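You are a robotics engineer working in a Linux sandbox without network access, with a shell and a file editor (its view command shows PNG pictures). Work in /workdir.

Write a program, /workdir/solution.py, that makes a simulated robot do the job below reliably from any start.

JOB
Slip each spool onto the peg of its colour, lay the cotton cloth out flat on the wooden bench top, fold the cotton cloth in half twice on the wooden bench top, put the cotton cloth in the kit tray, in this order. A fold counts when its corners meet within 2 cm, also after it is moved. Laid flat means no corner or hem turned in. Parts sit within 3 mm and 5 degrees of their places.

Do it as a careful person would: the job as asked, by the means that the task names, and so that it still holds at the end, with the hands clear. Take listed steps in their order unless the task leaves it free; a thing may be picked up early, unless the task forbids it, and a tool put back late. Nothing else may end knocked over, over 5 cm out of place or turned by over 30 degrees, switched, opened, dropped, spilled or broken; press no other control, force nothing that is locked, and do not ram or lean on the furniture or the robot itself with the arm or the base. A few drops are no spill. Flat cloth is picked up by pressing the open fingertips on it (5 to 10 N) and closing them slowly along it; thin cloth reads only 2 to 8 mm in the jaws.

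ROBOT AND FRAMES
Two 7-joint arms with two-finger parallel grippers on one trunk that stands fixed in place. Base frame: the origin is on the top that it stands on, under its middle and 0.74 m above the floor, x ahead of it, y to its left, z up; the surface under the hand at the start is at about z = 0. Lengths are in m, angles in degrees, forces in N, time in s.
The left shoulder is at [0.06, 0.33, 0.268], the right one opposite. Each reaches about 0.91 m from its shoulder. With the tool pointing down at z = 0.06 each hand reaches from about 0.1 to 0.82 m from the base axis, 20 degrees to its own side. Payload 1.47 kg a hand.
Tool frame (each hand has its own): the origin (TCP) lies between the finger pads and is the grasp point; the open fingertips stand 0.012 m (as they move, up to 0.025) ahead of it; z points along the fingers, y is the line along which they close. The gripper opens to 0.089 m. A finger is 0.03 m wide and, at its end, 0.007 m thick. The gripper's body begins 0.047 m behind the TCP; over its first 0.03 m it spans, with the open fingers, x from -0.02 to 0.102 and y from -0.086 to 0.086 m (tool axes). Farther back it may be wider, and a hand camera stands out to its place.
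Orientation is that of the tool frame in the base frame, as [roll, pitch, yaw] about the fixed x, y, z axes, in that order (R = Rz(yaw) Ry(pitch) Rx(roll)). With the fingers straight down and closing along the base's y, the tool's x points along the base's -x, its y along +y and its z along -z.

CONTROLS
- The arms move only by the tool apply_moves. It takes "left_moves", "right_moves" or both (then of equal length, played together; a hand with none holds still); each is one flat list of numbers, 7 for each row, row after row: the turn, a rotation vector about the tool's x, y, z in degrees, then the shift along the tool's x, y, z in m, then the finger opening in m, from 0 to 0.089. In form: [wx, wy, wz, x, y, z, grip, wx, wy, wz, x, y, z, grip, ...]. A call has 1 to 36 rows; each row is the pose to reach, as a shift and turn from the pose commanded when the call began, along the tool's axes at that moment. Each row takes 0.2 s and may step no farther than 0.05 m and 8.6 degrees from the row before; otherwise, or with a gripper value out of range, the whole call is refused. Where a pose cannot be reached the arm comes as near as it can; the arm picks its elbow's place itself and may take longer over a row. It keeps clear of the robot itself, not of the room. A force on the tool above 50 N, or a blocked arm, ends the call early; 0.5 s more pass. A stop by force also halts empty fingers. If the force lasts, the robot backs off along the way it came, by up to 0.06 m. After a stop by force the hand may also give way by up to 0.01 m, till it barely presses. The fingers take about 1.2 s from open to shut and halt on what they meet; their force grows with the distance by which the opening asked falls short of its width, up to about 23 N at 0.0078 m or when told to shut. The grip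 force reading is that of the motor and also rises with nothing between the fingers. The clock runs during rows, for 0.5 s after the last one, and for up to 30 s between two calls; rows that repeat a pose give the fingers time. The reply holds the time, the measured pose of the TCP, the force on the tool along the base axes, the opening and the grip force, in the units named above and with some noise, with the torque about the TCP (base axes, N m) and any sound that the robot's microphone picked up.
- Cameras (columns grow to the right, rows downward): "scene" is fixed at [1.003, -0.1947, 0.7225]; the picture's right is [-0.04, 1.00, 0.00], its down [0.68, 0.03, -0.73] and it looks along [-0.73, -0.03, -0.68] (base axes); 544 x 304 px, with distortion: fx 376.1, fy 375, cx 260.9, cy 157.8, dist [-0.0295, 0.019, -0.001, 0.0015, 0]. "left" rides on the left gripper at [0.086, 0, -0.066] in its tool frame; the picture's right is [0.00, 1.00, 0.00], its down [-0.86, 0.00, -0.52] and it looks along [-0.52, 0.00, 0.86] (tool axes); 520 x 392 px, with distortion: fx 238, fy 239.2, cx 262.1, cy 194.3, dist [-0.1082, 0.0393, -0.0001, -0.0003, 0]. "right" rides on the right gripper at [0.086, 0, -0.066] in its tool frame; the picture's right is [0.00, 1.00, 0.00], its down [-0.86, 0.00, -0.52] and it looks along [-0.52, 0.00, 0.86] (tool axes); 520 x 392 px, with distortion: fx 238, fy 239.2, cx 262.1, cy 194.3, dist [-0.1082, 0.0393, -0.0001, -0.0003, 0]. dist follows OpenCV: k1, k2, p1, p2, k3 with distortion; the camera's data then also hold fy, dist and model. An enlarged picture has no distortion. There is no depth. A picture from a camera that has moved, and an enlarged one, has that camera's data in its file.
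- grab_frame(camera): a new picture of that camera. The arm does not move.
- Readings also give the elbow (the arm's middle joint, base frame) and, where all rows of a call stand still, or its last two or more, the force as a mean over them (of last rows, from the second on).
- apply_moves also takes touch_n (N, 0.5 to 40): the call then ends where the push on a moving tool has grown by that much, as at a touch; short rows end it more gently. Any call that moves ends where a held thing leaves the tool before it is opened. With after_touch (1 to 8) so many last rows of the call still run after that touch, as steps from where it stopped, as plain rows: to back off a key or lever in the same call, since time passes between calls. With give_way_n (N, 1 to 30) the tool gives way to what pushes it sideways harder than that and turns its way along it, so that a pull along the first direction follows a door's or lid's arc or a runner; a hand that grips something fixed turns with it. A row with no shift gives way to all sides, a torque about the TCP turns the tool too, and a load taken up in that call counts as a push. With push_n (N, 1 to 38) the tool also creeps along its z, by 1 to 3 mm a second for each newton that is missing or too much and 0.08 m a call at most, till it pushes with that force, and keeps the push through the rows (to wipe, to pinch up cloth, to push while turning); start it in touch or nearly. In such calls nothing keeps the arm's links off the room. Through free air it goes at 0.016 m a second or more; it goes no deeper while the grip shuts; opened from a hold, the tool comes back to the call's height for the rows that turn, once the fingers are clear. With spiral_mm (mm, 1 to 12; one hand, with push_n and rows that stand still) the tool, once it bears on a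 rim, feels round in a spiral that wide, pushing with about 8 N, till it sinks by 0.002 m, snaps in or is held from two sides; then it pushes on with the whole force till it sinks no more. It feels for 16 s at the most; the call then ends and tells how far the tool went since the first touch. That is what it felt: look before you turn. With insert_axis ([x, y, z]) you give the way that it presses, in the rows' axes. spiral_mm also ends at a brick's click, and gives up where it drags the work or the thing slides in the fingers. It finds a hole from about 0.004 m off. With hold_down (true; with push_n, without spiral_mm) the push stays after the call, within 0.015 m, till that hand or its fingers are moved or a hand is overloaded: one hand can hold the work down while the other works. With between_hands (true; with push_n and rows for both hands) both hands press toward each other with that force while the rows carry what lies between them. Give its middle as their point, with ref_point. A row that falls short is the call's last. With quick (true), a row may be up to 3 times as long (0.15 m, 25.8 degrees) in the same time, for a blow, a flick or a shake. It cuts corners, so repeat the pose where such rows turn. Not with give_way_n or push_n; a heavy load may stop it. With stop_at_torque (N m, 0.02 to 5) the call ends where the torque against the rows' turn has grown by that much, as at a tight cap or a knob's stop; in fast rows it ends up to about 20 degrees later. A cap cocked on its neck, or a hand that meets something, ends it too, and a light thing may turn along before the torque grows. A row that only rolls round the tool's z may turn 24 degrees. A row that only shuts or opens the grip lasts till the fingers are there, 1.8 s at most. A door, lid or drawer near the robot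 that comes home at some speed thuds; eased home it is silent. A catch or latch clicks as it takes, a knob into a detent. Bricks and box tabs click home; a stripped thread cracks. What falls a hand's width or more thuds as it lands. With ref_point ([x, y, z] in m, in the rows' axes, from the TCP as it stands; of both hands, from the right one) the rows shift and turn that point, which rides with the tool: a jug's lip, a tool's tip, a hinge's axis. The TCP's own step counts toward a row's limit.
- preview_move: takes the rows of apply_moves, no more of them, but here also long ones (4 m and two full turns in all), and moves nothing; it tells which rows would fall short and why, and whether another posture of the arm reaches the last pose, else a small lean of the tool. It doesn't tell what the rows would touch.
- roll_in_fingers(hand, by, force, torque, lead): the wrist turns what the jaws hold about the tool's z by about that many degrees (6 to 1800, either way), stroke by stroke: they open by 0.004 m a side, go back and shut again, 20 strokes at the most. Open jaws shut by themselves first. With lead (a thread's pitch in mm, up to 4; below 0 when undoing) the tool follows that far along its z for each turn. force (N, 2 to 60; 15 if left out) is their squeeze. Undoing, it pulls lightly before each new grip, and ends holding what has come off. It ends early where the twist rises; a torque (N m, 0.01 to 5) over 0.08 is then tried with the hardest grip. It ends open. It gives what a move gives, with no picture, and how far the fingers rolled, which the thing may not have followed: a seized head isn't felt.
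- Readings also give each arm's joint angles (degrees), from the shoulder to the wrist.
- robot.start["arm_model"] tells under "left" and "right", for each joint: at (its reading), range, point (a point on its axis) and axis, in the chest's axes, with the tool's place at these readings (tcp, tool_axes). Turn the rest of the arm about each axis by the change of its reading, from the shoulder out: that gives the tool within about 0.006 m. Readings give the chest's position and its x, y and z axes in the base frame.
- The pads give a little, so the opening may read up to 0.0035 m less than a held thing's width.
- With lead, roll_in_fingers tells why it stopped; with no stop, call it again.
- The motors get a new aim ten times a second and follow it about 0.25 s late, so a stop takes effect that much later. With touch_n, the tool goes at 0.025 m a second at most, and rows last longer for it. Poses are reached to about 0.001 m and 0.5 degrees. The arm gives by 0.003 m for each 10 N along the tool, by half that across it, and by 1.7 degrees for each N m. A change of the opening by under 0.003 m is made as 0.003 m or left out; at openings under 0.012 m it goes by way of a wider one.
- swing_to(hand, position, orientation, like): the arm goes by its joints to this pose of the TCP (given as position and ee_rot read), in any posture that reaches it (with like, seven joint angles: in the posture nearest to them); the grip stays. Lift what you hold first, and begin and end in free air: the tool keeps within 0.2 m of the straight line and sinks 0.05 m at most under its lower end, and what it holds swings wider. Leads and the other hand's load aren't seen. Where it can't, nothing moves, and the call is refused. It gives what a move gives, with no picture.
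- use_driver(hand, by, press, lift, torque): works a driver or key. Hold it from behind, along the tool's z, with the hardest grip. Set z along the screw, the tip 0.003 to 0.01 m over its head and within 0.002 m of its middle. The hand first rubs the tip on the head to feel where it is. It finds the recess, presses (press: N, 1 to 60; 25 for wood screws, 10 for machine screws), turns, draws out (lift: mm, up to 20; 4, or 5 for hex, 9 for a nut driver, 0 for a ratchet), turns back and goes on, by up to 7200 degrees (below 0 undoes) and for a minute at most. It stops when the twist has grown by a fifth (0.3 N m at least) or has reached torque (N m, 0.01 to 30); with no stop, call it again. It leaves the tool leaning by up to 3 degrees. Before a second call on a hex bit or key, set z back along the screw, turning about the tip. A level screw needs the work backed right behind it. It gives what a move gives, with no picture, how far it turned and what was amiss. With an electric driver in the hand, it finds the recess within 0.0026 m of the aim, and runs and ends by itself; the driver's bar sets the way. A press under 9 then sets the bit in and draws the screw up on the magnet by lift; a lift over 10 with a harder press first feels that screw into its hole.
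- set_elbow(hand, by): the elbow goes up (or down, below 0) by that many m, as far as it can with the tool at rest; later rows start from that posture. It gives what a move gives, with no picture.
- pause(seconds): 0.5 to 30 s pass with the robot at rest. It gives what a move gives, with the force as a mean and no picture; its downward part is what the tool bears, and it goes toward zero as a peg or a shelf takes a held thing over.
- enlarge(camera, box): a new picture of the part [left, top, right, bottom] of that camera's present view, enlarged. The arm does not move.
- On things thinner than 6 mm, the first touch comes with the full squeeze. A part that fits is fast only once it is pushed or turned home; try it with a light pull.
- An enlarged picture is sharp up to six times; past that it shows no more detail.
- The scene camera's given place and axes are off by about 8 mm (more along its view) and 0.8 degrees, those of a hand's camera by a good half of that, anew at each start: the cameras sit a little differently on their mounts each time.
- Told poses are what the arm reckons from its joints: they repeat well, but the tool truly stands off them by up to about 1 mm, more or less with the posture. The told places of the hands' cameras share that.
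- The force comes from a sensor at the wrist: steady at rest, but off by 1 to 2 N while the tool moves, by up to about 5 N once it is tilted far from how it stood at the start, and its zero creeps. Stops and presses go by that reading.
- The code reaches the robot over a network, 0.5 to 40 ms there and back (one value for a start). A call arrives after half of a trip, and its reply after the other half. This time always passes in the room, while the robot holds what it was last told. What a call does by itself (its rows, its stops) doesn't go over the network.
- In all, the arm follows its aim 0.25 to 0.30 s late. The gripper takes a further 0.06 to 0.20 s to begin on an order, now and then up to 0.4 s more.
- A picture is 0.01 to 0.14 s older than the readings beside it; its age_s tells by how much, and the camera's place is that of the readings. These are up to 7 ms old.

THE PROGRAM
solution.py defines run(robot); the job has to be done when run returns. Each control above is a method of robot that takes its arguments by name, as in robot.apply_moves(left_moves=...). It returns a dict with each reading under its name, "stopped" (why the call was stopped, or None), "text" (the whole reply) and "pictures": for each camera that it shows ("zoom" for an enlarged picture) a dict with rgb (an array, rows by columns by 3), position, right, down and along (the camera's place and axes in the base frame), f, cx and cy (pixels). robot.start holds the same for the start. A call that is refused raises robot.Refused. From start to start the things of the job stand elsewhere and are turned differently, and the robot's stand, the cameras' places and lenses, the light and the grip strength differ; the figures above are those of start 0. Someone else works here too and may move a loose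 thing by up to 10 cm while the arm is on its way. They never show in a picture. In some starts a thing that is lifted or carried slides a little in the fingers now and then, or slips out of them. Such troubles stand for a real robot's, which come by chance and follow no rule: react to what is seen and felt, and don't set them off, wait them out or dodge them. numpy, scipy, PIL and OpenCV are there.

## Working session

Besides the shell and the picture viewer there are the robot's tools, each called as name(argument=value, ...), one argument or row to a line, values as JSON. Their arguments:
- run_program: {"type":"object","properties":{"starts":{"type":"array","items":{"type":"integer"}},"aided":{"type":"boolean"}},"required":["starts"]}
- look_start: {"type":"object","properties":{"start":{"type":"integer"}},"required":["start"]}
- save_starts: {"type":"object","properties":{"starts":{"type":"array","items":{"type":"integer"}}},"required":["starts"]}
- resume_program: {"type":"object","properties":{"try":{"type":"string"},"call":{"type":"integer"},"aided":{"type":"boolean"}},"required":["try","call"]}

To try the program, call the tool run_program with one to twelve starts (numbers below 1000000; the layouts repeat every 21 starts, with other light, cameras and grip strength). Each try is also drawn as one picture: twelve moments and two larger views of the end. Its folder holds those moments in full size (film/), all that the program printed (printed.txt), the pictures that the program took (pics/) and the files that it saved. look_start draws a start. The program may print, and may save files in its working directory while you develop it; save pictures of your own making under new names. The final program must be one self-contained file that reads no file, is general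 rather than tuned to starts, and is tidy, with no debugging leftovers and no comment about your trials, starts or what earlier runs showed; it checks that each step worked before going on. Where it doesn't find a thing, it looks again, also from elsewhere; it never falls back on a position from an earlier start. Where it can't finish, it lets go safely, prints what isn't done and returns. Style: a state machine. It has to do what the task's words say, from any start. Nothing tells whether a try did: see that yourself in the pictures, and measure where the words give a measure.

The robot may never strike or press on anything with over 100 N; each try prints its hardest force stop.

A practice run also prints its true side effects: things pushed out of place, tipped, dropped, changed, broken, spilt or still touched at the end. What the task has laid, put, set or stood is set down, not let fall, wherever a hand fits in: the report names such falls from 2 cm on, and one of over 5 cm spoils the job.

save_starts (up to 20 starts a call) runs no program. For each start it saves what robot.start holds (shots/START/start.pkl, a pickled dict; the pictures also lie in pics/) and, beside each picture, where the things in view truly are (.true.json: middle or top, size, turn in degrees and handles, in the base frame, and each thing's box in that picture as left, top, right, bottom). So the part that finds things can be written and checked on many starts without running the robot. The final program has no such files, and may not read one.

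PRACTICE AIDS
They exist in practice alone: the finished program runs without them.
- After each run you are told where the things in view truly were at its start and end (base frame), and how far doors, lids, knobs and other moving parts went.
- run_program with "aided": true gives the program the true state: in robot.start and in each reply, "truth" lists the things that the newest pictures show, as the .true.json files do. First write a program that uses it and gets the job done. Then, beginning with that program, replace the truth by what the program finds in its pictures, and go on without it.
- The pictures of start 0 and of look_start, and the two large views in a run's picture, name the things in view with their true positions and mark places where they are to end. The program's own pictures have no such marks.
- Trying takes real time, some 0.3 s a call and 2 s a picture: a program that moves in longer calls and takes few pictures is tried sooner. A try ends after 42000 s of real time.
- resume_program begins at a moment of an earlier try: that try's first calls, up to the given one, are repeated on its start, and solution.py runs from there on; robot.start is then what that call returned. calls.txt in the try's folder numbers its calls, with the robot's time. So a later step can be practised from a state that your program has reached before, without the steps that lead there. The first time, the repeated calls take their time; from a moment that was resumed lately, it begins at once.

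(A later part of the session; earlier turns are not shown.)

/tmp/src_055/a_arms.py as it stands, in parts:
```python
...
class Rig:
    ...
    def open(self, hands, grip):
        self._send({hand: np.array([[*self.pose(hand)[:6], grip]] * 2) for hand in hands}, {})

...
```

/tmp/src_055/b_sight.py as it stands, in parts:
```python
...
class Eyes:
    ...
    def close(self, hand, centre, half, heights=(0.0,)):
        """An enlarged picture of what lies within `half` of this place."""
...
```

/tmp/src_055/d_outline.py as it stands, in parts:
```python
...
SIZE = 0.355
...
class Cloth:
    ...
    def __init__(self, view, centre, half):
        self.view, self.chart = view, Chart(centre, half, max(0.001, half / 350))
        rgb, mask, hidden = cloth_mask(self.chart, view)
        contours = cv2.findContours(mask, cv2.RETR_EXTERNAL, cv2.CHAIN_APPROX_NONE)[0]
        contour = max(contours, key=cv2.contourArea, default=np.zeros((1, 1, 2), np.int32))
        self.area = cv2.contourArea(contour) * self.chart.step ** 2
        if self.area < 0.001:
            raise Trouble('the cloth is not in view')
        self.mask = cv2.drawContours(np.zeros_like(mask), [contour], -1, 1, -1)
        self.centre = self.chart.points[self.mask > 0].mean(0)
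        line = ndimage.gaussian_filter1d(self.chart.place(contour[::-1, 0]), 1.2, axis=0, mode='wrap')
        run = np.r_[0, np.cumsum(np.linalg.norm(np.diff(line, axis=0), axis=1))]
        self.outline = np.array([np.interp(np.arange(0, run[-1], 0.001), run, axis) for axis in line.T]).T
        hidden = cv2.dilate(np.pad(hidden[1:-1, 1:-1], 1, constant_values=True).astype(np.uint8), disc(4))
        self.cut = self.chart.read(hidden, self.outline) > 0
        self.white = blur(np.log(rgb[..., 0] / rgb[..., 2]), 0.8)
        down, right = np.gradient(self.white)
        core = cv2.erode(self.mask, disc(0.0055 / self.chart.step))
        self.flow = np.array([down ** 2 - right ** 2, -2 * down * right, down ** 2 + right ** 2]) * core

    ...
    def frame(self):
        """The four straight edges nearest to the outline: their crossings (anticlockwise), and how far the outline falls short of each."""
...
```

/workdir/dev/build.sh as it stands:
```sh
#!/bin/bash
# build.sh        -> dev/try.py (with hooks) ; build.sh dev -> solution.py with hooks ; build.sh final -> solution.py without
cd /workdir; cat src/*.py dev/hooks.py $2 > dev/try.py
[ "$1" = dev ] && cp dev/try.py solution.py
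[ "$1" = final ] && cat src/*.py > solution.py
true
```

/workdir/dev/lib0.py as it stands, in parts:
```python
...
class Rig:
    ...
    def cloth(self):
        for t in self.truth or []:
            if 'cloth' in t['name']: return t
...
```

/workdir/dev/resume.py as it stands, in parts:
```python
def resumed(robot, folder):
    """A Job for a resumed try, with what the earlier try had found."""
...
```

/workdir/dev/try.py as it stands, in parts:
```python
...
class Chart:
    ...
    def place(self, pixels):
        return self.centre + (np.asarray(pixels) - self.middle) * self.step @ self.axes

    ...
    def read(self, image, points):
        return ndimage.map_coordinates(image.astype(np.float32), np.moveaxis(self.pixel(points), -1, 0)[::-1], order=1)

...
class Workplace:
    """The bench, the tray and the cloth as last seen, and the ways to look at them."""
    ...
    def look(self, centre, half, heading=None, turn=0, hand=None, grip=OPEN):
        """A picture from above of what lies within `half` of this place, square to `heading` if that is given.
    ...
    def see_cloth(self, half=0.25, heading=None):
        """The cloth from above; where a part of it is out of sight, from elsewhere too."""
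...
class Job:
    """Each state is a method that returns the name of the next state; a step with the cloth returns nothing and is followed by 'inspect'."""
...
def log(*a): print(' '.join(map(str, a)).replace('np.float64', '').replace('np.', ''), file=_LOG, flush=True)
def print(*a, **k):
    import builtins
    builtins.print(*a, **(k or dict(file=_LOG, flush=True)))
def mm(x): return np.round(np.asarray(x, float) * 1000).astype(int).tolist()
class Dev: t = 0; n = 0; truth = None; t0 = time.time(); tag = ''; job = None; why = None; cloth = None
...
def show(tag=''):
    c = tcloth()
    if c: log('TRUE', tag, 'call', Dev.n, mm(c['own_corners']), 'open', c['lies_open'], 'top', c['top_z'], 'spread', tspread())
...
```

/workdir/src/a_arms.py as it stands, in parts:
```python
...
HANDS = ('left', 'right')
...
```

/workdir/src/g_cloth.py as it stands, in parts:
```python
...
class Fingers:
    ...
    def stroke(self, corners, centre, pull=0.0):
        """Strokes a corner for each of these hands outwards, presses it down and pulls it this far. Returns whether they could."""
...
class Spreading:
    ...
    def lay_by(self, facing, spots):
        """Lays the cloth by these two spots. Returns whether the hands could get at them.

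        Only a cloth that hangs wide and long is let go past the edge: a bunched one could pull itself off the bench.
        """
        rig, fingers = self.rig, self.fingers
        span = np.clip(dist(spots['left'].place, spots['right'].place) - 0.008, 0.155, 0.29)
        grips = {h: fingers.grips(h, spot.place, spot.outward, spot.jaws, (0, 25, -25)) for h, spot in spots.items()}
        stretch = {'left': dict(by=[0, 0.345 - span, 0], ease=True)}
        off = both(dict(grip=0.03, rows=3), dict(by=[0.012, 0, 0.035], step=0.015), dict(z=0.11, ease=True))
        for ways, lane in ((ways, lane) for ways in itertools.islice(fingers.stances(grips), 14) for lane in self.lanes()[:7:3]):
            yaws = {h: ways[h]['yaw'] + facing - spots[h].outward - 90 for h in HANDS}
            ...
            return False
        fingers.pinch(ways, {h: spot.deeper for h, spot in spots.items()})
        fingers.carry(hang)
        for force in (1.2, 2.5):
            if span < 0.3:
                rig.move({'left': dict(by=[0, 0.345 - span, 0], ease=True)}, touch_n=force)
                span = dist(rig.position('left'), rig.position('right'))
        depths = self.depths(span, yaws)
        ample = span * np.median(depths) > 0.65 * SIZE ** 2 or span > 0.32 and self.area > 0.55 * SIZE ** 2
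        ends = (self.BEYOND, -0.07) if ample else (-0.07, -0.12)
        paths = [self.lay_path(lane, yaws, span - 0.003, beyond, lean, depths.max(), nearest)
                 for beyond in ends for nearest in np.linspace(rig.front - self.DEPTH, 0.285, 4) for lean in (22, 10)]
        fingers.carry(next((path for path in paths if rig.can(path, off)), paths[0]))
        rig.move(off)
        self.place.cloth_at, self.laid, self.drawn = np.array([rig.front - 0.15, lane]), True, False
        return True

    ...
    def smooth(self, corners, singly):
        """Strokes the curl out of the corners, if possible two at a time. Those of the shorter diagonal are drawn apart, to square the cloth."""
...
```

View /workdir/dev/v.png

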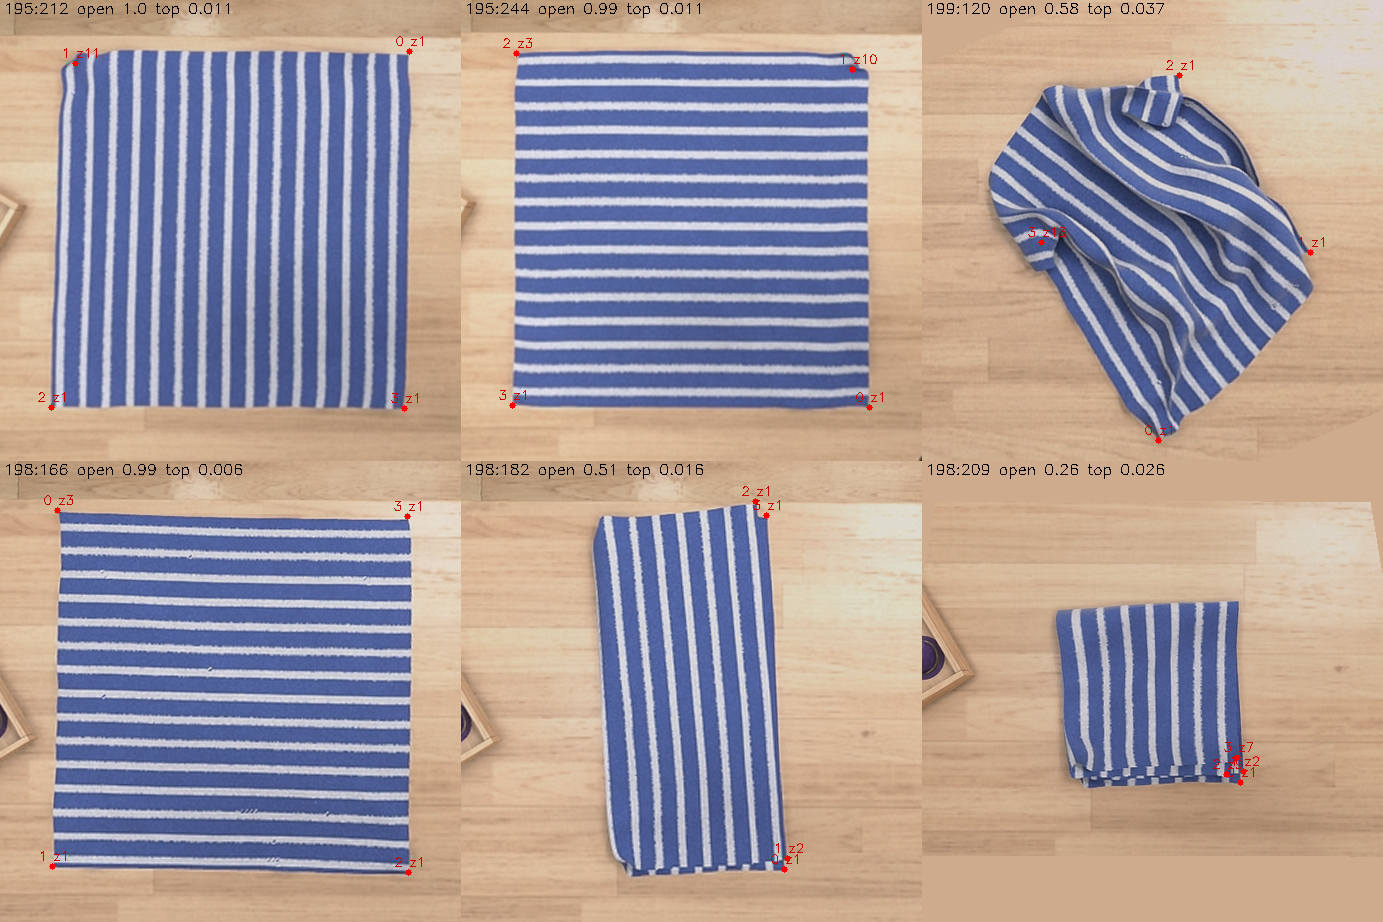

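```bash
cd /workdir; cat dev/seq.py; ls runs | cut -d_ -f1 | uniq -c | tail -24 | tr '\n' ' '; cat dev/vis.py
```

```text
import sys,glob,re
run=sys.argv[1]; starts=sys.argv[2:]
for d in sorted(glob.glob(f'/workdir/runs/{run}_start*'),key=lambda d:int(d.split('start')[-1])):
    s=d.split('start')[-1]
    if starts and s not in starts: continue
    out=[];hang=''
    for l in open(d+'/log.txt'):
        w=l.split()
        if l.startswith('TRUE inspect'): out.append(f"[{w[3]}:{l.split('open')[1].split()[0]}"+(f"/{l.split('spread')[1].strip(' []'+chr(10)).split(', ')[w[1][-1]=='2']}" if w[1][-1]!='0' else '')+']')
        elif l.startswith('HANG'): hang=f' H{float(w[1]):.2f},{w[3]}'
        elif l.startswith('LAY_BY (True'):
            m=eval(l[7:]); out.append(f"L{m[1]}({m[2][0][1]}{hang})")
        elif l.startswith('DRAW (True'): out.append(f"d({eval(l[5:])[2]})")
        elif l.startswith('TROUBLE'): out.append('!<'+l[8:].split(' [')[0][:45]+'>')
        elif l.startswith('CRASH'): out.append('CRASH')
        elif l.startswith('STATE') and w[1] not in ('inspect','spread','survey','feel_edge'): out.append(dict(haul='h',fold_once='F1',bring_out='b',fold_twice='F2',turn_round='R',stow='STOW',finish='FIN',smooth='sm',mount_spools='M').get(w[1],w[1]))
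    last=[l for l in open(d+'/log.txt') if l.startswith('STATE')][-1].split()
    print(s,' '.join(out),'t',last[3],'real',last[5],'\n')
      1 032       1 033      12 034      12 035      12 036      12 037      12 040      12 041      12 042      12 043      12 044      12 045       1 046       1 047       1 048      12 049       1 050       1 051      12 052      12 053      12 054      12 055      12 056      12 057 import pickle,glob,sys,os,numpy as np,cv2,time,json
ns={}
exec(''.join(open(f).read() for f in sorted(glob.glob('/workdir/src/*.py'))),ns); globals().update(ns)
np.set_printoptions(precision=3,suppress=True,linewidth=200)
def load(f,fix=None):
    d=pickle.load(open(f,'rb')); h=d.get('cam') or ('left' if 'left' in f[-10:] else 'right' if 'right' in f[-10:] else 'scene')
    w=wood_colour(d['pic']['rgb']); w=d.get('wood',np.array([205.,171,140])) if w is None else w
    if fix is None: fix=d.get('fix',np.zeros(6))
    v=View(d['pic'],Rotation.from_euler('xyz',d['r'][h+'_ee_rot'],degrees=True).as_matrix() if h!='scene' else np.eye(3),w,fix); v.truth=d['truth']; v.r=d['r']; v.name=f; v.hand=h; return v
def dirs(run): return sorted(glob.glob(f'/workdir/runs/{run}_start*'),key=lambda d:int(d.split('start')[-1]))
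def show(rgb): return np.ascontiguousarray(np.clip(rgb*[205,171,140],0,255).astype(np.uint8))
def montage(ims,cols,scale=1.0,path='/workdir/dev/v.png'):
    ims=[cv2.resize(np.clip(i,0,255).astype(np.uint8),None,fx=scale,fy=scale,interpolation=cv2.INTER_AREA) for i in ims]
    H=max(i.shape[0] for i in ims); W=max(i.shape[1] for i in ims)
    ims=[cv2.copyMakeBorder(i if i.ndim==3 else np.dstack([i]*3),0,H-i.shape[0],0,W-i.shape[1],0,0) for i in ims]
    while len(ims)%cols: ims.append(ims[0]*0)
    cv2.imwrite(path,np.vstack([np.hstack(ims[i:i+cols]) for i in range(0,len(ims),cols)])[...,::-1])
if os.path.exists('/workdir/dev/v.png'): os.remove('/workdir/dev/v.png')
```

```bash
cd /workdir; cat > /tmp/reg.py <<'E'
import sys,glob,re,numpy as np
rows=[]
for run in sys.argv[1:]:
    for d in sorted(glob.glob(f'/workdir/runs/{run}_start*'),key=lambda d:int(d.split('start')[-1])):
        L=open(d+'/log.txt').read().splitlines(); seen=None; state=None; seq=[]
        for l in L:
            if l.startswith('STATE') and l.split()[1]!='inspect': state=l.split()[1]
            if l.startswith('SEEN'): seen=l
            if l.startswith('TRUE inspect'):
                C=np.array(eval(re.search(r'(\[\[.*\]\])',l).group(1)),float)
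                m=re.search(r"'sides', (\[.*?\]), 'gaps', (\[.*?\])",seen)
                seq.append((state,l.split()[1][-1],C,sorted(eval(m.group(1))) if m else None,eval(m.group(2)) if m else None,seen.split('->')[1].strip(),int(l.split()[3])))
        f1=[i for i,s in enumerate(seq) if s[0]=='fold_once' and s[1]=='1']
        if not f1: continue
        i=f1[-1]; C=seq[i][2]; o=np.argsort(C[:,0]); rear,front=C[o[:2]],C[o[2:]]
        def pair(P): v=P[0]-P[1]; return v
        # order pairs so that the same half is first
        idx=o; a,b=idx[:2]; c=[k for k in idx[2:] if (k-a)%2==1][0]; e=[k for k in idx[2:] if k!=c][0]
        dr=C[a]-C[b]; df=C[c]-C[e]
        if dr[0]+df[0]<0: dr,df=-dr,-df
        def mx(C): return round(max(np.linalg.norm(p-q) for p in C for q in C))
        def pr(C): 
            ds=sorted(np.linalg.norm(C[p]-C[q]) for p in range(4) for q in range(p)); return round(ds[1])
        rest=seq[i:]
        f2=[s for s in rest if s[0]=='fold_twice' and s[1]=='2']; last=rest[-1]
        lb=[s for s in rest if s[1]=='1'][-1]
        rows.append((mx(last[2]) if last[5]=='finish' else -1,f"{run}_{d.split('start')[1]:>3} c{seq[i][6]:<4} F1 {pr(C):2d} rear {dr[:2].astype(int).tolist()!s:10} front {df[:2].astype(int).tolist()!s:10} sides {seq[i][3]} gaps {seq[i][4]} | b {pr(lb[2]):2d} | F2 {mx(f2[-1][2]) if f2 else -1:2d} {f2[-1][3] if f2 else ''} {f2[-1][4] if f2 else ''} | end {mx(last[2]) if last[5]=='finish' else -1} {last[3]} {last[4]}"))
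for k,r in sorted(rows,key=lambda r:r[0]): print(r)
print(len(rows))
E
python3 /tmp/reg.py 044 045 049 052 054 057 | cut -c1-220
```

```text
045_152 c535  F1  7 rear [7, 2]     front [5, -3]    sides [175, 179, 352, 356] gaps [3, 2, 1, 4] | b  6 | F2  9 [174, 175, 176, 179] [3, 2, 2, 1] | end -1 [175, 176, 177, 178] [3, 5, 2, 2]
052_180 c157  F1  7 rear [3, 3]     front [0, 1]     sides [174, 178, 354, 355] gaps [3, 2, 2, 1] | b 13 | F2  8 [172, 176, 177, 180] [2, 2, 2, 2] | end 3 [174, 179, 180, 185] [2, 2, 3, 3]
045_149 c242  F1  3 rear [1, -2]    front [2, -2]    sides [178, 178, 354, 359] gaps [1, 2, 1, 2] | b  4 | F2  7 [175, 178, 178, 181] [2, 2, 1, 1] | end 4 [174, 178, 180, 182] [3, 1, 2, 1]
045_154 c137  F1  2 rear [1, 1]     front [0, 1]     sides [174, 178, 354, 355] gaps [3, 2, 2, 2] | b  5 | F2  8 [174, 176, 176, 178] [2, 2, 1, 3] | end 4 [175, 178, 180, 183] [3, 3, 2, 3]
057_197 c161  F1 14 rear [7, 4]     front [2, -2]    sides [176, 177, 356, 360] gaps [3, 3, 1, 3] | b 14 | F2  7 [175, 176, 176, 180] [1, 2, 1, 3] | end 4 [172, 176, 178, 185] [1, 3, 3, 4]
045_166 c135  F1  5 rear [2, 5]     front [2, 2]     sides [177, 177, 352, 355] gaps [2, 1, 1, 2] | b 12 | F2  6 [172, 176, 176, 181] [1, 2, 2, 0] | end 5 [175, 177, 179, 181] [1, 1, 0, 4]
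049_160 c153  F1  8 rear [2, 0]     front [-1, 3]    sides [176, 176, 351, 355] gaps [2, 0, 1, 1] | b 12 | F2 11 [173, 174, 176, 179] [1, 3, 1, 2] | end 5 [178, 181, 182, 182] [1, 3, 2, 5]
057_200 c174  F1  4 rear [1, 0]     front [2, -3]    sides [178, 178, 355, 357] gaps [4, 1, 0, 1] | b  4 | F2  9 [174, 175, 176, 178] [2, 3, 1, 1] | end 5 [175, 177, 181, 183] [2, 1, 0, 4]
044_135 c187  F1 11 rear [5, 1]     front [3, 4]     sides [176, 176, 356, 360] gaps [4, 3, 1, 5] | b 11 | F2  6 [174, 174, 178, 180] [1, 2, 1, 2] | end 6 [174, 178, 179, 185] [1, 3, 1, 6]
044_143 c357  F1  2 rear [-1, -2]   front [1, 1]     sides [175, 176, 354, 355] gaps [3, 3, 2, 4] | b  4 | F2 13 [173, 175, 178, 179] [2, 1, 1, 4] | end 6 [162, 164, 174, 184] [4, 2, 1, 3]
044_144 c138  F1 12 rear [-1, 2]    front [2, -1]    sides [176, 178, 355, 356] gaps [1, 3, 2, 0] | b 20 | F2  8 [174, 177, 177, 180] [2, 2, 1, 1] | end 6 [175, 176, 177, 184] [2, 2, 1, 0]
045_148 c134  F1  9 rear [2, -2]    front [3, 0]     sides [176, 178, 355, 359] gaps [1, 2, 2, 3] | b 13 | F2  4 [172, 172, 172, 179] [2, 2, 2, 1] | end 6 [176, 180, 181, 182] [2, 2, 3, 3]
045_159 c134  F1  9 rear [3, 3]     front [0, 3]     sides [175, 178, 355, 356] gaps [3, 1, 2, 1] | b 17 | F2 11 [173, 176, 177, 180] [2, 2, 0, 4] | end 6 [174, 179, 180, 183] [2, 3, 1, 3]
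052_178 c157  F1  4 rear [3, 3]     front [-1, 2]    sides [176, 178, 354, 356] gaps [3, 2, 3, 1] | b  8 | F2  6 [174, 176, 176, 180] [3, 2, 2, 1] | end 6 [175, 181, 183, 186] [1, 3, 2, 3]
054_143 c189  F1  6 rear [5, -4]    front [4, 4]     sides [177, 177, 353, 362] gaps [6, 3, 0, 7] | b  7 | F2  9 [175, 175, 176, 180] [1, 1, 2, 4] | end 6 [176, 182, 182, 183] [2, 2, 2, 4]
044_137 c180  F1  6 rear [1, 1]     front [2, -1]    sides [176, 178, 353, 357] gaps [3, 2, 1, 3] | b 11 | F2 12 [174, 174, 177, 180] [1, 5, 2, 3] | end 7 [179, 179, 180, 180] [2, 3, 3, 4]
049_157 c165  F1  3 rear [2, 0]     front [1, 3]     sides [174, 176, 352, 356] gaps [2, 1, 1, 3] | b  4 | F2  5 [174, 175, 178, 179] [1, 0, 3, 4] | end 7 [158, 159, 182, 182] [1, 2, 5, 1]
057_192 c210  F1 13 rear [5, -1]    front [3, -1]    sides [175, 177, 348, 360] gaps [2, 1, 0, 3] | b 15 | F2 14 [176, 176, 176, 178] [2, 2, 1, 2] | end 7 [177, 180, 181, 182] [0, 2, 1, 1]
045_161 c136  F1  3 rear [2, 2]     front [2, 2]     sides [176, 178, 354, 355] gaps [2, 2, 2, 1] | b  6 | F2  5 [174, 176, 176, 179] [1, 1, 3, 1] | end 8 [174, 178, 179, 183] [1, 2, 1, 2]
049_162 c351  F1  6 rear [1, -1]    front [5, 0]     sides [174, 177, 350, 357] gaps [2, 2, 17, 2] | b  7 | F2  9 [172, 173, 176, 178] [3, 2, 2, 1] | end 8 [165, 168, 170, 188] [1, 2, 4, 3]
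052_181 c165  F1  6 rear [2, 1]     front [2, 4]     sides [174, 176, 350, 351] gaps [1, 0, 1, 1] | b 11 | F2 14 [174, 175, 177, 177] [1, 2, 2, 2] | end 8 [176, 179, 181, 181] [2, 3, 2, 4]
052_186 c177  F1  6 rear [1, -2]    front [0, -2]    sides [175, 178, 354, 357] gaps [1, 1, 2, 2] | b 14 | F2  5 [174, 176, 176, 179] [1, 2, 2, 1] | end 8 [176, 180, 181, 184] [3, 2, 3, 3]
052_187 c137  F1  4 rear [1, -3]    front [2, -2]    sides [176, 177, 353, 358] gaps [1, 2, 2, 3] | b 11 | F2 11 [176, 176, 178, 180] [2, 1, 6, 2] | end 8 [179, 179, 180, 183] [2, 3, 1, 8]
057_190 c138  F1  8 rear [1, -2]    front [4, -1]    sides [175, 178, 358, 358] gaps [1, 3, 2, 1] | b 10 | F2  7 [175, 175, 175, 179] [2, 2, 2, 2] | end 8 [173, 176, 179, 184] [2, 1, 5, 2]
044_136 c171  F1  8 rear [2, -1]    front [2, 0]     sides [175, 178, 353, 358] gaps [4, 3, 0, 4] | b 10 | F2 13 [175, 178, 180, 180] [2, 1, 2, 4] | end 9 [177, 178, 179, 181] [1, 3, 3, 4]
044_139 c151  F1  5 rear [0, 1]     front [2, 4]     sides [176, 178, 352, 355] gaps [2, 1, 0, 3] | b 12 | F2 13 [174, 177, 177, 180] [1, 3, 2, 3] | end 9 [170, 177, 177, 183] [2, 1, 2, 1]
045_153 c272  F1  6 rear [6, -2]    front [4, -2]    sides [176, 177, 353, 361] gaps [5, 2, 1, 4] | b  6 | F2 10 [175, 175, 176, 179] [2, 2, 2, 4] | end 9 [174, 179, 179, 184] [2, 2, 2, 4]
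049_155 c185  F1  7 rear [7, 2]     front [7, -1]    sides [176, 176, 355, 358] gaps [1, 3, 0, 3] | b  8 | F2 11 [175, 176, 176, 177] [2, 2, 1, 1] | end 9 [164, 175, 177, 181] [2, 0, 4, 5]
049_156 c155  F1  4 rear [3, -1]    front [1, -1]    sides [176, 178, 350, 355] gaps [2, 3, 2, 3] | b  5 | F2  7 [176, 176, 178, 179] [1, 2, 1, 2] | end 9 [177, 179, 181, 183] [2, 2, 1, 3]
049_163 c175  F1  4 rear [2, 0]     front [3, -2]    sides [175, 177, 354, 359] gaps [2, 2, 1, 4] | b  4 | F2  4 [173, 177, 178, 181] [2, 1, 1, 0] | end 9 [176, 179, 179, 184] [2, 2, 1, 2]
049_164 c249  F1  5 rear [0, -1]    front [4, -3]    sides [175, 176, 355, 356] gaps [2, 2, 1, 2] | b  5 | F2 11 [174, 177, 177, 178] [1, 1, 1, 4] | end 9 [177, 179, 181, 184] [2, 2, 5, 2]
052_184 c158  F1  8 rear [6, 0]     front [8, -1]    sides [172, 174, 353, 353] gaps [3, 2, 2, 3] | b  7 | F2 17 [170, 173, 174, 177] [1, 2, 1, 2] | end 9 [175, 182, 184, 186] [1, 1, 1, 2]
057_196 c140  F1  4 rear [1, 1]     front [2, 3]     sides [175, 177, 354, 354] gaps [3, 2, 2, 1] | b  9 | F2 10 [174, 177, 179, 180] [2, 1, 7, 1] | end 9 [180, 181, 181, 181] [2, 2, 4, 8]
044_142 c139  F1  5 rear [1, -1]    front [2, -5]    sides [175, 176, 354, 355] gaps [2, 2, 2, 2] | b  6 | F2 10 [173, 174, 179, 180] [1, 1, 2, 1] | end 10 [174, 179, 179, 181] [2, 3, 1, 3]
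045_168 c262  F1  3 rear [3, 1]     front [-1, 0]    sides [175, 176, 355, 359] gaps [3, 2, 1, 5] | b  3 | F2  5 [173, 174, 176, 180] [1, 1, 2, 2] | end 10 [176, 177, 179, 183] [1, 2, 2, 3]
052_177 c321  F1  5 rear [3, -2]    front [5, -1]    sides [176, 177, 353, 361] gaps [2, 3, 1, 8] | b  5 | F2  8 [174, 174, 176, 179] [1, 2, 2, 2] | end 10 [177, 179, 180, 183] [3, 1, 8, 2]
057_194 c256  F1  9 rear [1, 2]     front [6, 0]     sides [172, 176, 353, 354] gaps [10, 2, 1, 4] | b 20 | F2 17 [176, 178, 178, 182] [1, 2, 2, 7] | end 10 [178, 181, 182, 185] [1, 2, 2, 6]
049_165 c155  F1 12 rear [5, 3]     front [2, -1]    sides [175, 177, 354, 356] gaps [2, 3, 3, 1] | b 20 | F2 11 [173, 176, 178, 180] [1, 2, 1, 2] | end 11 [175, 179, 180, 182] [2, 3, 1, 3]
054_175 c141  F1  5 rear [4, 2]     front [-1, 3]    sides [176, 178, 355, 357] gaps [3, 2, 1, 1] | b  5 | F2 10 [176, 177, 177, 179] [1, 1, 2, 1] | end 11 [178, 181, 182, 183] [1, 3, 1, 6]
057_201 c138  F1  9 rear [2, -2]    front [3, 0]     sides [175, 176, 350, 357] gaps [4, 2, 2, 3] | b 15 | F2 13 [175, 176, 176, 178] [1, 2, 2, 5] | end 11 [177, 179, 181, 181] [1, 3, 2, 4]
052_172 c179  F1  7 rear [7, -2]    front [3, -1]    sides [175, 176, 349, 361] gaps [5, 0, 1, 6] | b  7 | F2 12 [175, 177, 177, 177] [1, 1, 1, 5] | end 13 [175, 181, 182, 186] [2, 1, 4, 3]
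052_183 c279  F1  4 rear [3, 0]     front [1, 4]     sides [174, 176, 350, 353] gaps [7, 13, 2, 2] | b  8 | F2 11 [174, 175, 176, 177] [3, 1, 4, 1] | end 13 [173, 175, 182, 186] [3, 1, 3, 4]
057_193 c162  F1 21 rear [1, 3]     front [4, -18]   sides [174, 176, 348, 355] gaps [4, 1, 1, 3] | b 26 | F2 16 [175, 175, 176, 180] [2, 2, 3, 1] | end 13 [162, 164, 181, 186] [2, 2, 1, 7]
044_141 c195  F1 11 rear [3, 0]     front [3, -3]    sides [177, 177, 353, 356] gaps [7, 0, 2, 3] | b 16 | F2 17 [174, 174, 178, 178] [1, 1, 2, 7] | end 14 [164, 167, 174, 182] [2, 3, 2, 3]
045_314 c134  F1  8 rear [5, -2]    front [3, -1]    sides [176, 176, 350, 361] gaps [2, 1, 1, 3] | b  9 | F2 10 [173, 174, 177, 179] [2, 1, 2, 1] | end 14 [175, 179, 182, 184] [3, 1, 2, 1]
049_168 c294  F1 14 rear [10, -3]   front [6, 3]     sides [176, 176, 356, 356] gaps [3, 3, 0, 6] | b 14 | F2  8 [174, 175, 175, 179] [5, 1, 3, 2] | end 14 [160, 161, 175, 184] [3, 1, 4, 0]
044_134 c149  F1 20 rear [7, 8]     front [1, -1]    sides [177, 177, 355, 358] gaps [1, 3, 1, 4] | b 20 | F2 12 [175, 177, 179, 182] [1, 1, 3, 2] | end 16 [179, 180, 181, 183] [1, 3, 5, 10]
049_158 c218  F1 10 rear [7, 2]     front [9, -4]    sides [177, 178, 354, 361] gaps [3, 2, 1, 4] | b 10 | F2 15 [174, 175, 176, 179] [1, 2, 1, 2] | end 16 [172, 178, 183, 186] [3, 1, 6, 6]
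057_191 c158  F1 10 rear [0, 0]     front [3, 6]     sides [176, 177, 352, 356] gaps [5, 8, 2, 3] | b 18 | F2 11 [174, 175, 176, 180] [3, 2, 2, 2] | end 16 [172, 181, 181, 188] [4, 3, 2, 1]
044_147 c301  F1 13 rear [3, 2]     front [-1, -1]   sides [174, 177, 354, 357] gaps [3, 3, 3, 3] | b 13 | F2 18 [175, 176, 176, 180] [1, 2, 1, 6] | end 17 [179, 179, 181, 183] [1, 1, 6, 1]
049_152 c273  F1  8 rear [7, -3]    front [5, 0]     sides [174, 178, 350, 359] gaps [6, 2, 2, 5] | b  8 | F2 14 [175, 176, 176, 177] [1, 1, 2, 3] | end 17 [174, 175, 177, 183] [3, 2, 3, 1]
052_189 c268  F1  3 rear [2, -2]    front [0, 1]     sides [174, 177, 356, 357] gaps [5, 2, 0, 4] | b  7 | F2  8 [174, 174, 176, 177] [2, 1, 2, 2] | end 17 [179, 181, 181, 182] [2, 2, 3, 6]
044_ 63 c186  F1 11 rear [10, 3]    front [10, 1]    sides [175, 178, 351, 361] gaps [3, 0, 4, 3] | b 14 | F2 22 [176, 177, 179, 179] [1, 2, 5, 8] | end 19 [154, 164, 183, 183] [2, 1, 10, 2]
045_151 c174  F1 16 rear [0, -11]   front [4, -1]    sides [175, 175, 354, 360] gaps [4, 1, 9, 4] | b 25 | F2 11 [176, 179, 181, 183] [1, 2, 6, 2] | end 19 [177, 180, 180, 182] [1, 2, 11, 2]
044_101 c157  F1  6 rear [3, 3]     front [0, 2]     sides [175, 177, 355, 355] gaps [2, 1, 2, 1] | b 12 | F2 16 [173, 174, 179, 180] [1, 1, 2, 1] | end 23 [153, 179, 182, 189] [1, 2, 8, 1]
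049_171 c280  F1  4 rear [-2, 1]    front [3, -2]    sides [176, 177, 353, 356] gaps [5, 2, 1, 4] | b  6 | F2 13 [173, 175, 176, 177] [2, 2, 2, 0] | end 28 [174, 178, 179, 182] [2, 3, 1, 0]
057_198 c183  F1 18 rear [11, -3]   front [14, 11]   sides [172, 176, 356, 365] gaps [11, 7, 14, 2] | b 18 | F2 26 [173, 178, 178, 179] [0, 3, 10, 3] | end 31 [177, 182, 184, 187] [3, 0, 11, 13]
57
```

```bash
cd /workdir; cat > /tmp/amp.py <<'E'
import sys,glob,re,numpy as np
for run in sys.argv[1:]:
    for d in sorted(glob.glob(f'/workdir/runs/{run}_start*'),key=lambda d:int(d.split('start')[-1])):
        L=open(d+'/log.txt').read().splitlines(); area=None; pend=None
        for l in L:
            w=l.split()
            if l.startswith('SEEN'):
                if pend: print(pend,'-> area',w[3],l.split('->')[1]); pend=None
                area=float(w[3])
            if l.startswith('HANG'): dep,span,mx=float(w[1]),int(w[3])/1000,float(w[5])
            if l.startswith('TRUE hang'): th=l
            if l.startswith('LAY_BY (True'):
                m=eval(l[7:]); fresh='fresh' in str(m[2][0][1])
                c1=span*dep>0.65*0.355**2; c2=span>0.32 and area>0.55
                if fresh or (c2 and not c1) or (c1 and dep<0.27): pend=f"{run}_{d.split('start')[1]} {'FRESH' if fresh else 'hem  '} c1 {int(c1)} c2 {int(c2)} area {area} depth {dep} max {mx} span {span} call {th.split()[3]}"
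E
python3 /tmp/amp.py 040 041 042 043 044 045 049 052 054 057 | sort -k2,2 -k4,4 -k6,6 | cut -c1-200
```

```text
Traceback (most recent call last):
  File "/tmp/amp.py", line 10, in <module>
    if l.startswith('HANG'): dep,span,mx=float(w[1]),int(w[3])/1000,float(w[5])
                                                                          ~^^^
IndexError: list index out of range
```

```bash
cd /workdir; sed -i 's/float(w\[5\])$/float(w[5]) if len(w)>5 else 0/' /tmp/amp.py; python3 /tmp/amp.py 043 044 045 049 052 054 057 | sort -k2,2 -k4,4 -k6,6 | cut -c1-200
```

```text
043_132 FRESH c1 0 c2 0 area 0.254 depth 0.11 max 0 span 0.254 call 138 -> area 0.261  spread
043_132 FRESH c1 0 c2 0 area 0.318 depth 0.128 max 0 span 0.254 call 101 -> area 0.261  spread
043_132 FRESH c1 0 c2 0 area 0.365 depth 0.3 max 0 span 0.252 call 213 -> area 0.504  spread
043_137 FRESH c1 0 c2 0 area 0.417 depth 0.196 max 0 span 0.278 call 123 -> area 0.536  spread
043_141 FRESH c1 0 c2 0 area 0.272 depth 0.153 max 0 span 0.247 call 163 -> area 0.317  spread
043_141 FRESH c1 0 c2 0 area 0.346 depth 0.19 max 0 span 0.243 call 614 -> area 0.378  spread
043_141 FRESH c1 0 c2 0 area 0.357 depth 0.126 max 0 span 0.241 call 373 -> area 0.252  haul
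043_141 FRESH c1 0 c2 0 area 0.386 depth 0.174 max 0 span 0.266 call 557 -> area 0.34  spread
043_141 FRESH c1 0 c2 0 area 0.387 depth 0.09 max 0 span 0.242 call 318 -> area 0.345  spread
043_141 FRESH c1 0 c2 0 area 0.467 depth 0.186 max 0 span 0.238 call 281 -> area 0.372  spread
043_141 FRESH c1 0 c2 0 area 0.517 depth 0.18 max 0 span 0.252 call 498 -> area 0.423  spread
043_150 FRESH c1 0 c2 0 area 0.243 depth 0.105 max 0 span 0.309 call 219 -> area 0.293  haul
043_150 FRESH c1 0 c2 0 area 0.274 depth 0.132 max 0 span 0.303 call 126 -> area 0.24  spread
043_150 FRESH c1 0 c2 0 area 0.293 depth 0.129 max 0 span 0.259 call 163 -> area 0.292  spread
044_143 FRESH c1 0 c2 0 area 0.43 depth 0.092 max 0 span 0.31 call 212 -> area 0.388  spread
044_143 FRESH c1 0 c2 0 area 0.435 depth 0.254 max 0 span 0.241 call 287 -> area 0.508  spread
044_147 FRESH c1 0 c2 0 area 0.23 depth 0.179 max 0 span 0.305 call 127 -> area 0.47  spread
044_147 FRESH c1 0 c2 0 area 0.472 depth 0.167 max 0 span 0.263 call 164 -> area 0.393  spread
045_149 FRESH c1 0 c2 0 area 0.604 depth 0.171 max 0 span 0.242 call 127 -> area 0.338  spread
045_152 FRESH c1 0 c2 0 area 0.235 depth 0.129 max 0 span 0.34 call 459 -> area 0.388  spread
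045_152 FRESH c1 0 c2 0 area 0.51 depth 0.216 max 0 span 0.253 call 143 -> area 0.472  spread
045_171 FRESH c1 0 c2 0 area 0.261 depth 0.123 max 0 span 0.287 call 98 -> area 0.301  spread
045_171 FRESH c1 0 c2 0 area 0.303 depth 0.147 max 0 span 0.221 call 173 -> area 0.342  spread
045_171 FRESH c1 0 c2 0 area 0.334 depth 0.072 max 0 span 0.213 call 136 -> area 0.284  spread
049_152 FRESH c1 0 c2 0 area 0.39 depth 0.161 max 0 span 0.341 call 170 -> area 0.408  spread
049_162 FRESH c1 0 c2 0 area 0.323 depth 0.206 max 0 span 0.258 call 144 -> area 0.265  spread
049_168 FRESH c1 0 c2 0 area 0.399 depth 0.141 max 0 span 0.237 call 178 -> area 0.376  spread
049_171 FRESH c1 0 c2 0 area 0.598 depth 0.228 max 0 span 0.241 call 140 -> area 0.438  spread
052_174 FRESH c1 0 c2 0 area 0.176 depth 0.138 max 0 span 0.301 call 218 -> area 0.282  spread
052_174 FRESH c1 0 c2 0 area 0.223 depth 0.042 max 0 span 0.247 call 180 -> area 0.244  spread
052_174 FRESH c1 0 c2 0 area 0.257 depth 0.072 max 0 span 0.218 call 142 -> area 0.231  spread
052_174 FRESH c1 0 c2 0 area 0.258 depth 0.117 max 0 span 0.268 call 388 -> area 0.285  spread
052_174 FRESH c1 0 c2 0 area 0.268 depth 0.143 max 0 span 0.241 call 256 -> area 0.264  spread
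052_174 FRESH c1 0 c2 0 area 0.291 depth 0.153 max 0 span 0.222 call 104 -> area 0.257  spread
052_174 FRESH c1 0 c2 0 area 0.3 depth 0.107 max 0 span 0.289 call 506 -> area 0.335  spread
052_174 FRESH c1 0 c2 0 area 0.305 depth 0.078 max 0 span 0.244 call 351 -> area 0.32  spread
052_174 FRESH c1 0 c2 0 area 0.339 depth 0.189 max 0 span 0.248 call 313 -> area 0.351  spread
052_174 FRESH c1 0 c2 0 area 0.401 depth 0.204 max 0 span 0.248 call 548 -> area 0.383  spread
052_174 FRESH c1 0 c2 0 area 0.464 depth 0.246 max 0 span 0.243 call 464 -> area 0.424  spread
052_177 FRESH c1 0 c2 0 area 0.621 depth 0.15 max 0 span 0.29 call 160 -> area 0.428  spread
052_183 FRESH c1 0 c2 0 area 0.298 depth 0.273 max 0 span 0.235 call 202 -> area 0.422  spread
052_183 FRESH c1 0 c2 0 area 0.303 depth 0.213 max 0 span 0.289 call 165 -> area 0.383  spread
052_189 FRESH c1 0 c2 0 area 0.27 depth 0.062 max 0 span 0.316 call 128 -> area 0.324  spread
057_199 FRESH c1 0 c2 1 area 0.567 depth 0.186 max 0.231 span 0.341 call 132 -> area 0.013  spread
049_162 FRESH c1 1 c2 0 area 0.242 depth 0.297 max 0 span 0.289 call 240 -> area 0.504  haul
043_132 hem   c1 1 c2 0 area 0.504 depth 0.261 max 0 span 0.329 call 231 -> area 0.633  haul
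043_138 hem   c1 1 c2 0 area 0.24 depth 0.24 max 0 span 0.346 call 85 -> area 0.739  haul
045_171 hem   c1 1 c2 0 area 0.342 depth 0.255 max 0 span 0.328 call 191 -> area 0.6  haul
052_187 hem   c1 1 c2 0 area 0.278 depth 0.264 max 0 span 0.335 call 81 -> area 0.724  haul
043_150 hem   c1 1 c2 1 area 0.981 depth 0.258 max 0 span 0.335 call 341 -> area 0.795  haul
049_158 hem   c1 1 c2 1 area 0.577 depth 0.254 max 0 span 0.345 call 132 -> area 0.606  haul
```

```bash
cd /workdir; cp -r src /tmp/src_057; python3 - <<'E'
p='src/g_cloth.py'; s=open(p).read()
s=s.replace("""        ample = span * np.median(depths) > 0.65 * SIZE ** 2 or span > 0.32 and self.area > 0.55 * SIZE ** 2
        ends = (self.BEYOND, -0.07) if ample else (-0.07, -0.12)
""","""        ample = span * np.median(depths) > 0.65 * SIZE ** 2 or span > 0.32 and self.area > 0.8 * SIZE ** 2
        ends = (self.BEYOND, -0.07) if ample and spots['left'].jaws != self.THIN else (-0.07, -0.12)
""")
s=s.replace("Only a cloth that hangs wide and long is let go past the edge: a bunched one could pull itself off the bench.","Only a cloth that hangs wide and long from a hem is let go past the edge: a bunched one could pull itself off the bench.")
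open(p,'w').write(s)
p='src/d_outline.py'; s=open(p).read()
s=s.replace("if self.area < 0.001:","if self.area < 0.004:")
open(p,'w').write(s)
E
cat > /tmp/x4.py <<'E'
MAX_REAL = 900
STOP_AT = ('spread', 'fold_once')
Job.SHAPES['spread'] = ((0.34, 0.38), (0.342, 0.38), 0.024)
_sm = Job.smooth
def _sm2(self):
    _sm(self); self.form = 'spread' if self.visits['smooth'] < 3 else 'flat'
Job.smooth = _sm2
_sc = Workplace.see_cloth
def _sc2(self, *a, **k):
    c = _sc(self, *a, **k); fr = c.frame()
    if fr: self.eyes.close('right', fr[0][fr[1].argmax()], 0.05)
    return c
Workplace.see_cloth = _sc2
E
dev/build.sh dev /tmp/x4.py; sed -n '240,248p' runs/057_start195/calls.txt | cut -c1-150; sed -n '/^class Eyes/,$p' src/b_sight.py
```

```text
240 447.6 s apply_moves
241 450.2 s swing_to
242 451.9 s swing_to
243 454.0 s apply_moves
244 454.0 s enlarge
245 454.3 s grab_frame
246 456.7 s swing_to
247 458.8 s swing_to
248 459.8 s apply_moves
class Eyes:
    """The two hand cameras and the fixed one."""
    WOOD = np.array([205.0, 171.0, 140.0])

    def __init__(self, rig):
        self.rig = rig
        self.fix = {hand: np.zeros(6) for hand in HANDS}
        self.wood, self.mount = {}, {}

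    def _view(self, hand, picture):
        wood = wood_colour(picture['rgb'])
        if wood is not None:
            self.wood[hand] = wood
        return View(picture, self.rig.axes(hand), self.wood.get(hand, self.WOOD), self.fix[hand])

    def scene(self):
        picture = self.rig.call('grab_frame', camera='scene')['pictures']['scene']
        wood = wood_colour(picture['rgb'])
        return View(picture, np.eye(3), self.WOOD if wood is None else wood)

    def wide(self, hand):
        view = self._view(hand, self.rig.call('grab_frame', camera=hand)['pictures'][hand])
        plain = view.refixed(np.zeros(6))
        self.mount[hand] = plain.placed(view.tool.T @ (plain.position - self.rig.position(hand)), view.tool.T @ plain.axes)
        return view

    def close(self, hand, centre, half, heights=(0.0,)):
        """An enlarged picture of what lies within `half` of this place."""
        mount, tool = self.mount[hand], self.rig.axes(hand)
        camera = mount.placed(self.rig.position(hand) + tool @ mount.position, tool @ mount.axes)
        pixels = camera.project([[*(centre[:2] + half * towards(a)), z] for a in range(0, 360, 30) for z in heights])
        frame = np.array(mount.rgb.shape[1::-1])
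        size = frame * np.clip((np.ptp(pixels, axis=0) / frame).max(), 0.17, 1.0)
        corner = np.clip((pixels.min(0) + pixels.max(0) - size) / 2, 0, frame - size)
        if size[0] > 0.85 * frame[0]:
            return self.wide(hand)
        box = [int(v) for v in (*corner, *(corner + size))]
        return self._view(hand, self.rig.call('enlarge', camera=hand, box=box)['pictures']['zoom'])
```

resume_program(
  try="057_start195",
  call=245,
  aided=true,
)

```text
start 195: the program ran to its end; ended at 454 s after 0 calls; force stops 0; side effects: none; picture: runs/058_start195/film.png
truly, at the start (base frame, m): twine spool middle [0.376, 0.237, 0.027], turned 150.0 degrees; twine spool middle [0.416, 0.329, 0.027], turned 150.0 degrees; twine spool middle [0.268, 0.31, 0.027], turned 150.0 degrees; twine spool middle [0.339, 0.385, 0.027], turned 150.0 degrees; cotton cloth middle [0.23, -0.342, 0.025], its own corners [[0.204, -0.465, 0.001], [0.276, -0.387, 0.001], [0.287, -0.361, 0.003], [0.178, -0.259, 0.001]], 24% lying open; wooden bench top top [0.167, 0.18, 0.0], turned 90.0 degrees; kit tray top [0.352, 0.318, 0.006], turned -30.0 degrees; kit tray middle [0.368, 0.345, 0.025], turned -30.0 degrees
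truly, at the end (base frame, m): twine spool middle [0.355, 0.497, 0.027], turned -164.0 degrees; twine spool middle [0.407, 0.467, 0.027], turned 173.0 degrees; twine spool middle [0.459, 0.437, 0.027], turned 172.0 degrees; twine spool middle [0.511, 0.407, 0.027], turned 148.0 degrees; cotton cloth middle [0.376, -0.077, 0.001], its own corners [[0.198, -0.256, 0.001], [0.536, -0.239, 0.01], [0.552, 0.097, 0.003], [0.2, 0.101, 0.001]], 99% lying open; wooden bench top top [0.167, 0.18, 0.0], turned 90.0 degrees; kit tray top [0.353, 0.315, 0.006], turned -30.0 degrees; kit tray middle [0.369, 0.342, 0.025], turned -30.0 degrees
```

```bash
cd /workdir; ls runs/058_start195; cat runs/058_start195/log.txt runs/058_start195/printed.txt | cut -c1-250 | tail -30; ls /tmp/x*.py; grep -l -i resume /tmp/*.py dev/*.py 2>/dev/null
```

```text
calls.txt
film
film.png
log.txt
pics
printed.txt
solution.py
STATE survey t 0 real 1061
Not done: spools on their pegs, cloth laid quite flat, cloth folded twice, cloth in the tray
/tmp/x.py
/tmp/x2.py
/tmp/x3.py
/tmp/x4.py
/tmp/e.py
/tmp/expA.py
/tmp/expB.py
/tmp/expC.py
dev/e21.py
dev/e22.py
dev/e23.py
dev/e24.py
dev/e25.py
dev/e26.py
dev/resume.py
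```

```bash
cd /workdir; cat dev/resume.py; cat /tmp/x2.py
```

```text
def resumed(robot, folder):
    """A Job for a resumed try, with what the earlier try had found."""
    import glob
    s0 = pickle.load(open(f'/workdir/shots/{START % 21}/start.pkl', 'rb'))
    for k in ('arm_model', 'chest position'):
        if k not in robot.start: robot.start[k] = s0[k]
    if 'left_position' not in robot.start: robot.start.update({k: v for k, v in robot.pause(seconds=0.5).items() if k != 'pictures'})
    job = Dev.job = Job(robot); place = job.place; L = open(folder + '/log.txt').read().split('\n')
    line = [l for l in L if l.startswith('SURVEY')][0]
    job.rig.front, job.rig.right_edge = float([l for l in L if l.startswith('FRONT')][0].split()[1]), int(line.split()[4]) / 1000
    for h in HANDS:
        x = pickle.load(open(sorted(glob.glob(folder + f'/k*_{h}.pkl'))[-1], 'rb'))
        place.eyes.fix[h], place.eyes.wood[h] = x['fix'], x['wood']
        place.eyes.wide(h)
    spools = [l for l in L if l.startswith('SPOOLS')][-1]
    pegs = np.array(eval(spools.split('pegs')[1])) / 1000
    place.tray = Tray(pegs, eval(spools.split('filled')[1].split('pegs')[0]), np.array(eval(line.split('tray')[1].split('cloth')[0])) / 1000 - pegs.mean(0))
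    place.cloth_at = np.array(Dev.cloth['centre'][:2]); job.spreading.laid = True; job.steps = ['haul'] * 2
    return job
MAX_REAL = 2400
STOP_AT = () if START == 175 else ('smooth',)
```

```bash
cd /workdir; cat dev/resume.py > /tmp/x4.py; cat >> /tmp/x4.py <<'E'
def peek(job, tag):
    Dev.tag = tag
    job.cloth = job.place.see_cloth(0.25, 0); corners, gaps = job.cloth.frame()
    k = gaps.argmax(); log('PEEK', tag, 'call', Dev.n, mm(corners), mm(gaps)); show(tag)
    return corners, gaps
def zoom(job, spot):
    for turn in (0, 60):
        job.place.look(spot, 0.04, turn=turn)
def run(robot):
    Dev.t0 = time.time(); Dev.truth = robot.start.get('truth'); Dev.cloth = next(t for t in robot.start['truth'] if 'own_corners' in t)
    job = resumed(robot, '/workdir/runs/057_start195')
    corners, gaps = peek(job, 'a'); k = gaps.argmax(); zoom(job, corners[k])
    job.spreading.smooth(corners, False)
    corners, gaps = peek(job, 'b'); k = gaps.argmax(); zoom(job, corners[k])
    if gaps.max() > 0.009:
        ends = sorted((corners[k], corners[k - 2]), key=lambda c: -c[1])
        job.fingers.stroke(dict(zip(HANDS, ends)), corners.mean(0), 0.012)
        corners, gaps = peek(job, 'c'); k = gaps.argmax(); zoom(job, corners[k])
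E
dev/build.sh dev /tmp/x4.py
```

```text
(no output)
```

resume_program(
  try="057_start195",
  call=245,
  aided=true,
)

```text
start 195: the program ran to its end; ended at 503 s after 36 calls; force stops 0; side effects: none; picture: runs/059_start195/film.png
truly, at the start (base frame, m): twine spool middle [0.376, 0.237, 0.027], turned 150.0 degrees; twine spool middle [0.416, 0.329, 0.027], turned 150.0 degrees; twine spool middle [0.268, 0.31, 0.027], turned 150.0 degrees; twine spool middle [0.339, 0.385, 0.027], turned 150.0 degrees; cotton cloth middle [0.23, -0.342, 0.025], its own corners [[0.204, -0.465, 0.001], [0.276, -0.387, 0.001], [0.287, -0.361, 0.003], [0.178, -0.259, 0.001]], 24% lying open; wooden bench top top [0.167, 0.18, 0.0], turned 90.0 degrees; kit tray top [0.352, 0.318, 0.006], turned -30.0 degrees; kit tray middle [0.368, 0.345, 0.025], turned -30.0 degrees
truly, at the end (base frame, m): twine spool middle [0.355, 0.497, 0.027], turned -164.0 degrees; twine spool middle [0.407, 0.467, 0.027], turned 173.0 degrees; twine spool middle [0.459, 0.437, 0.027], turned 172.0 degrees; twine spool middle [0.511, 0.407, 0.027], turned 148.0 degrees; cotton cloth middle [0.376, -0.077, 0.001], its own corners [[0.198, -0.255, 0.001], [0.545, -0.25, 0.013], [0.552, 0.097, 0.002], [0.2, 0.102, 0.001]], 100% lying open; wooden bench top top [0.167, 0.18, 0.0], turned 90.0 degrees; kit tray top [0.353, 0.315, 0.006], turned -30.0 degrees; kit tray middle [0.369, 0.342, 0.025], turned -30.0 degrees
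```

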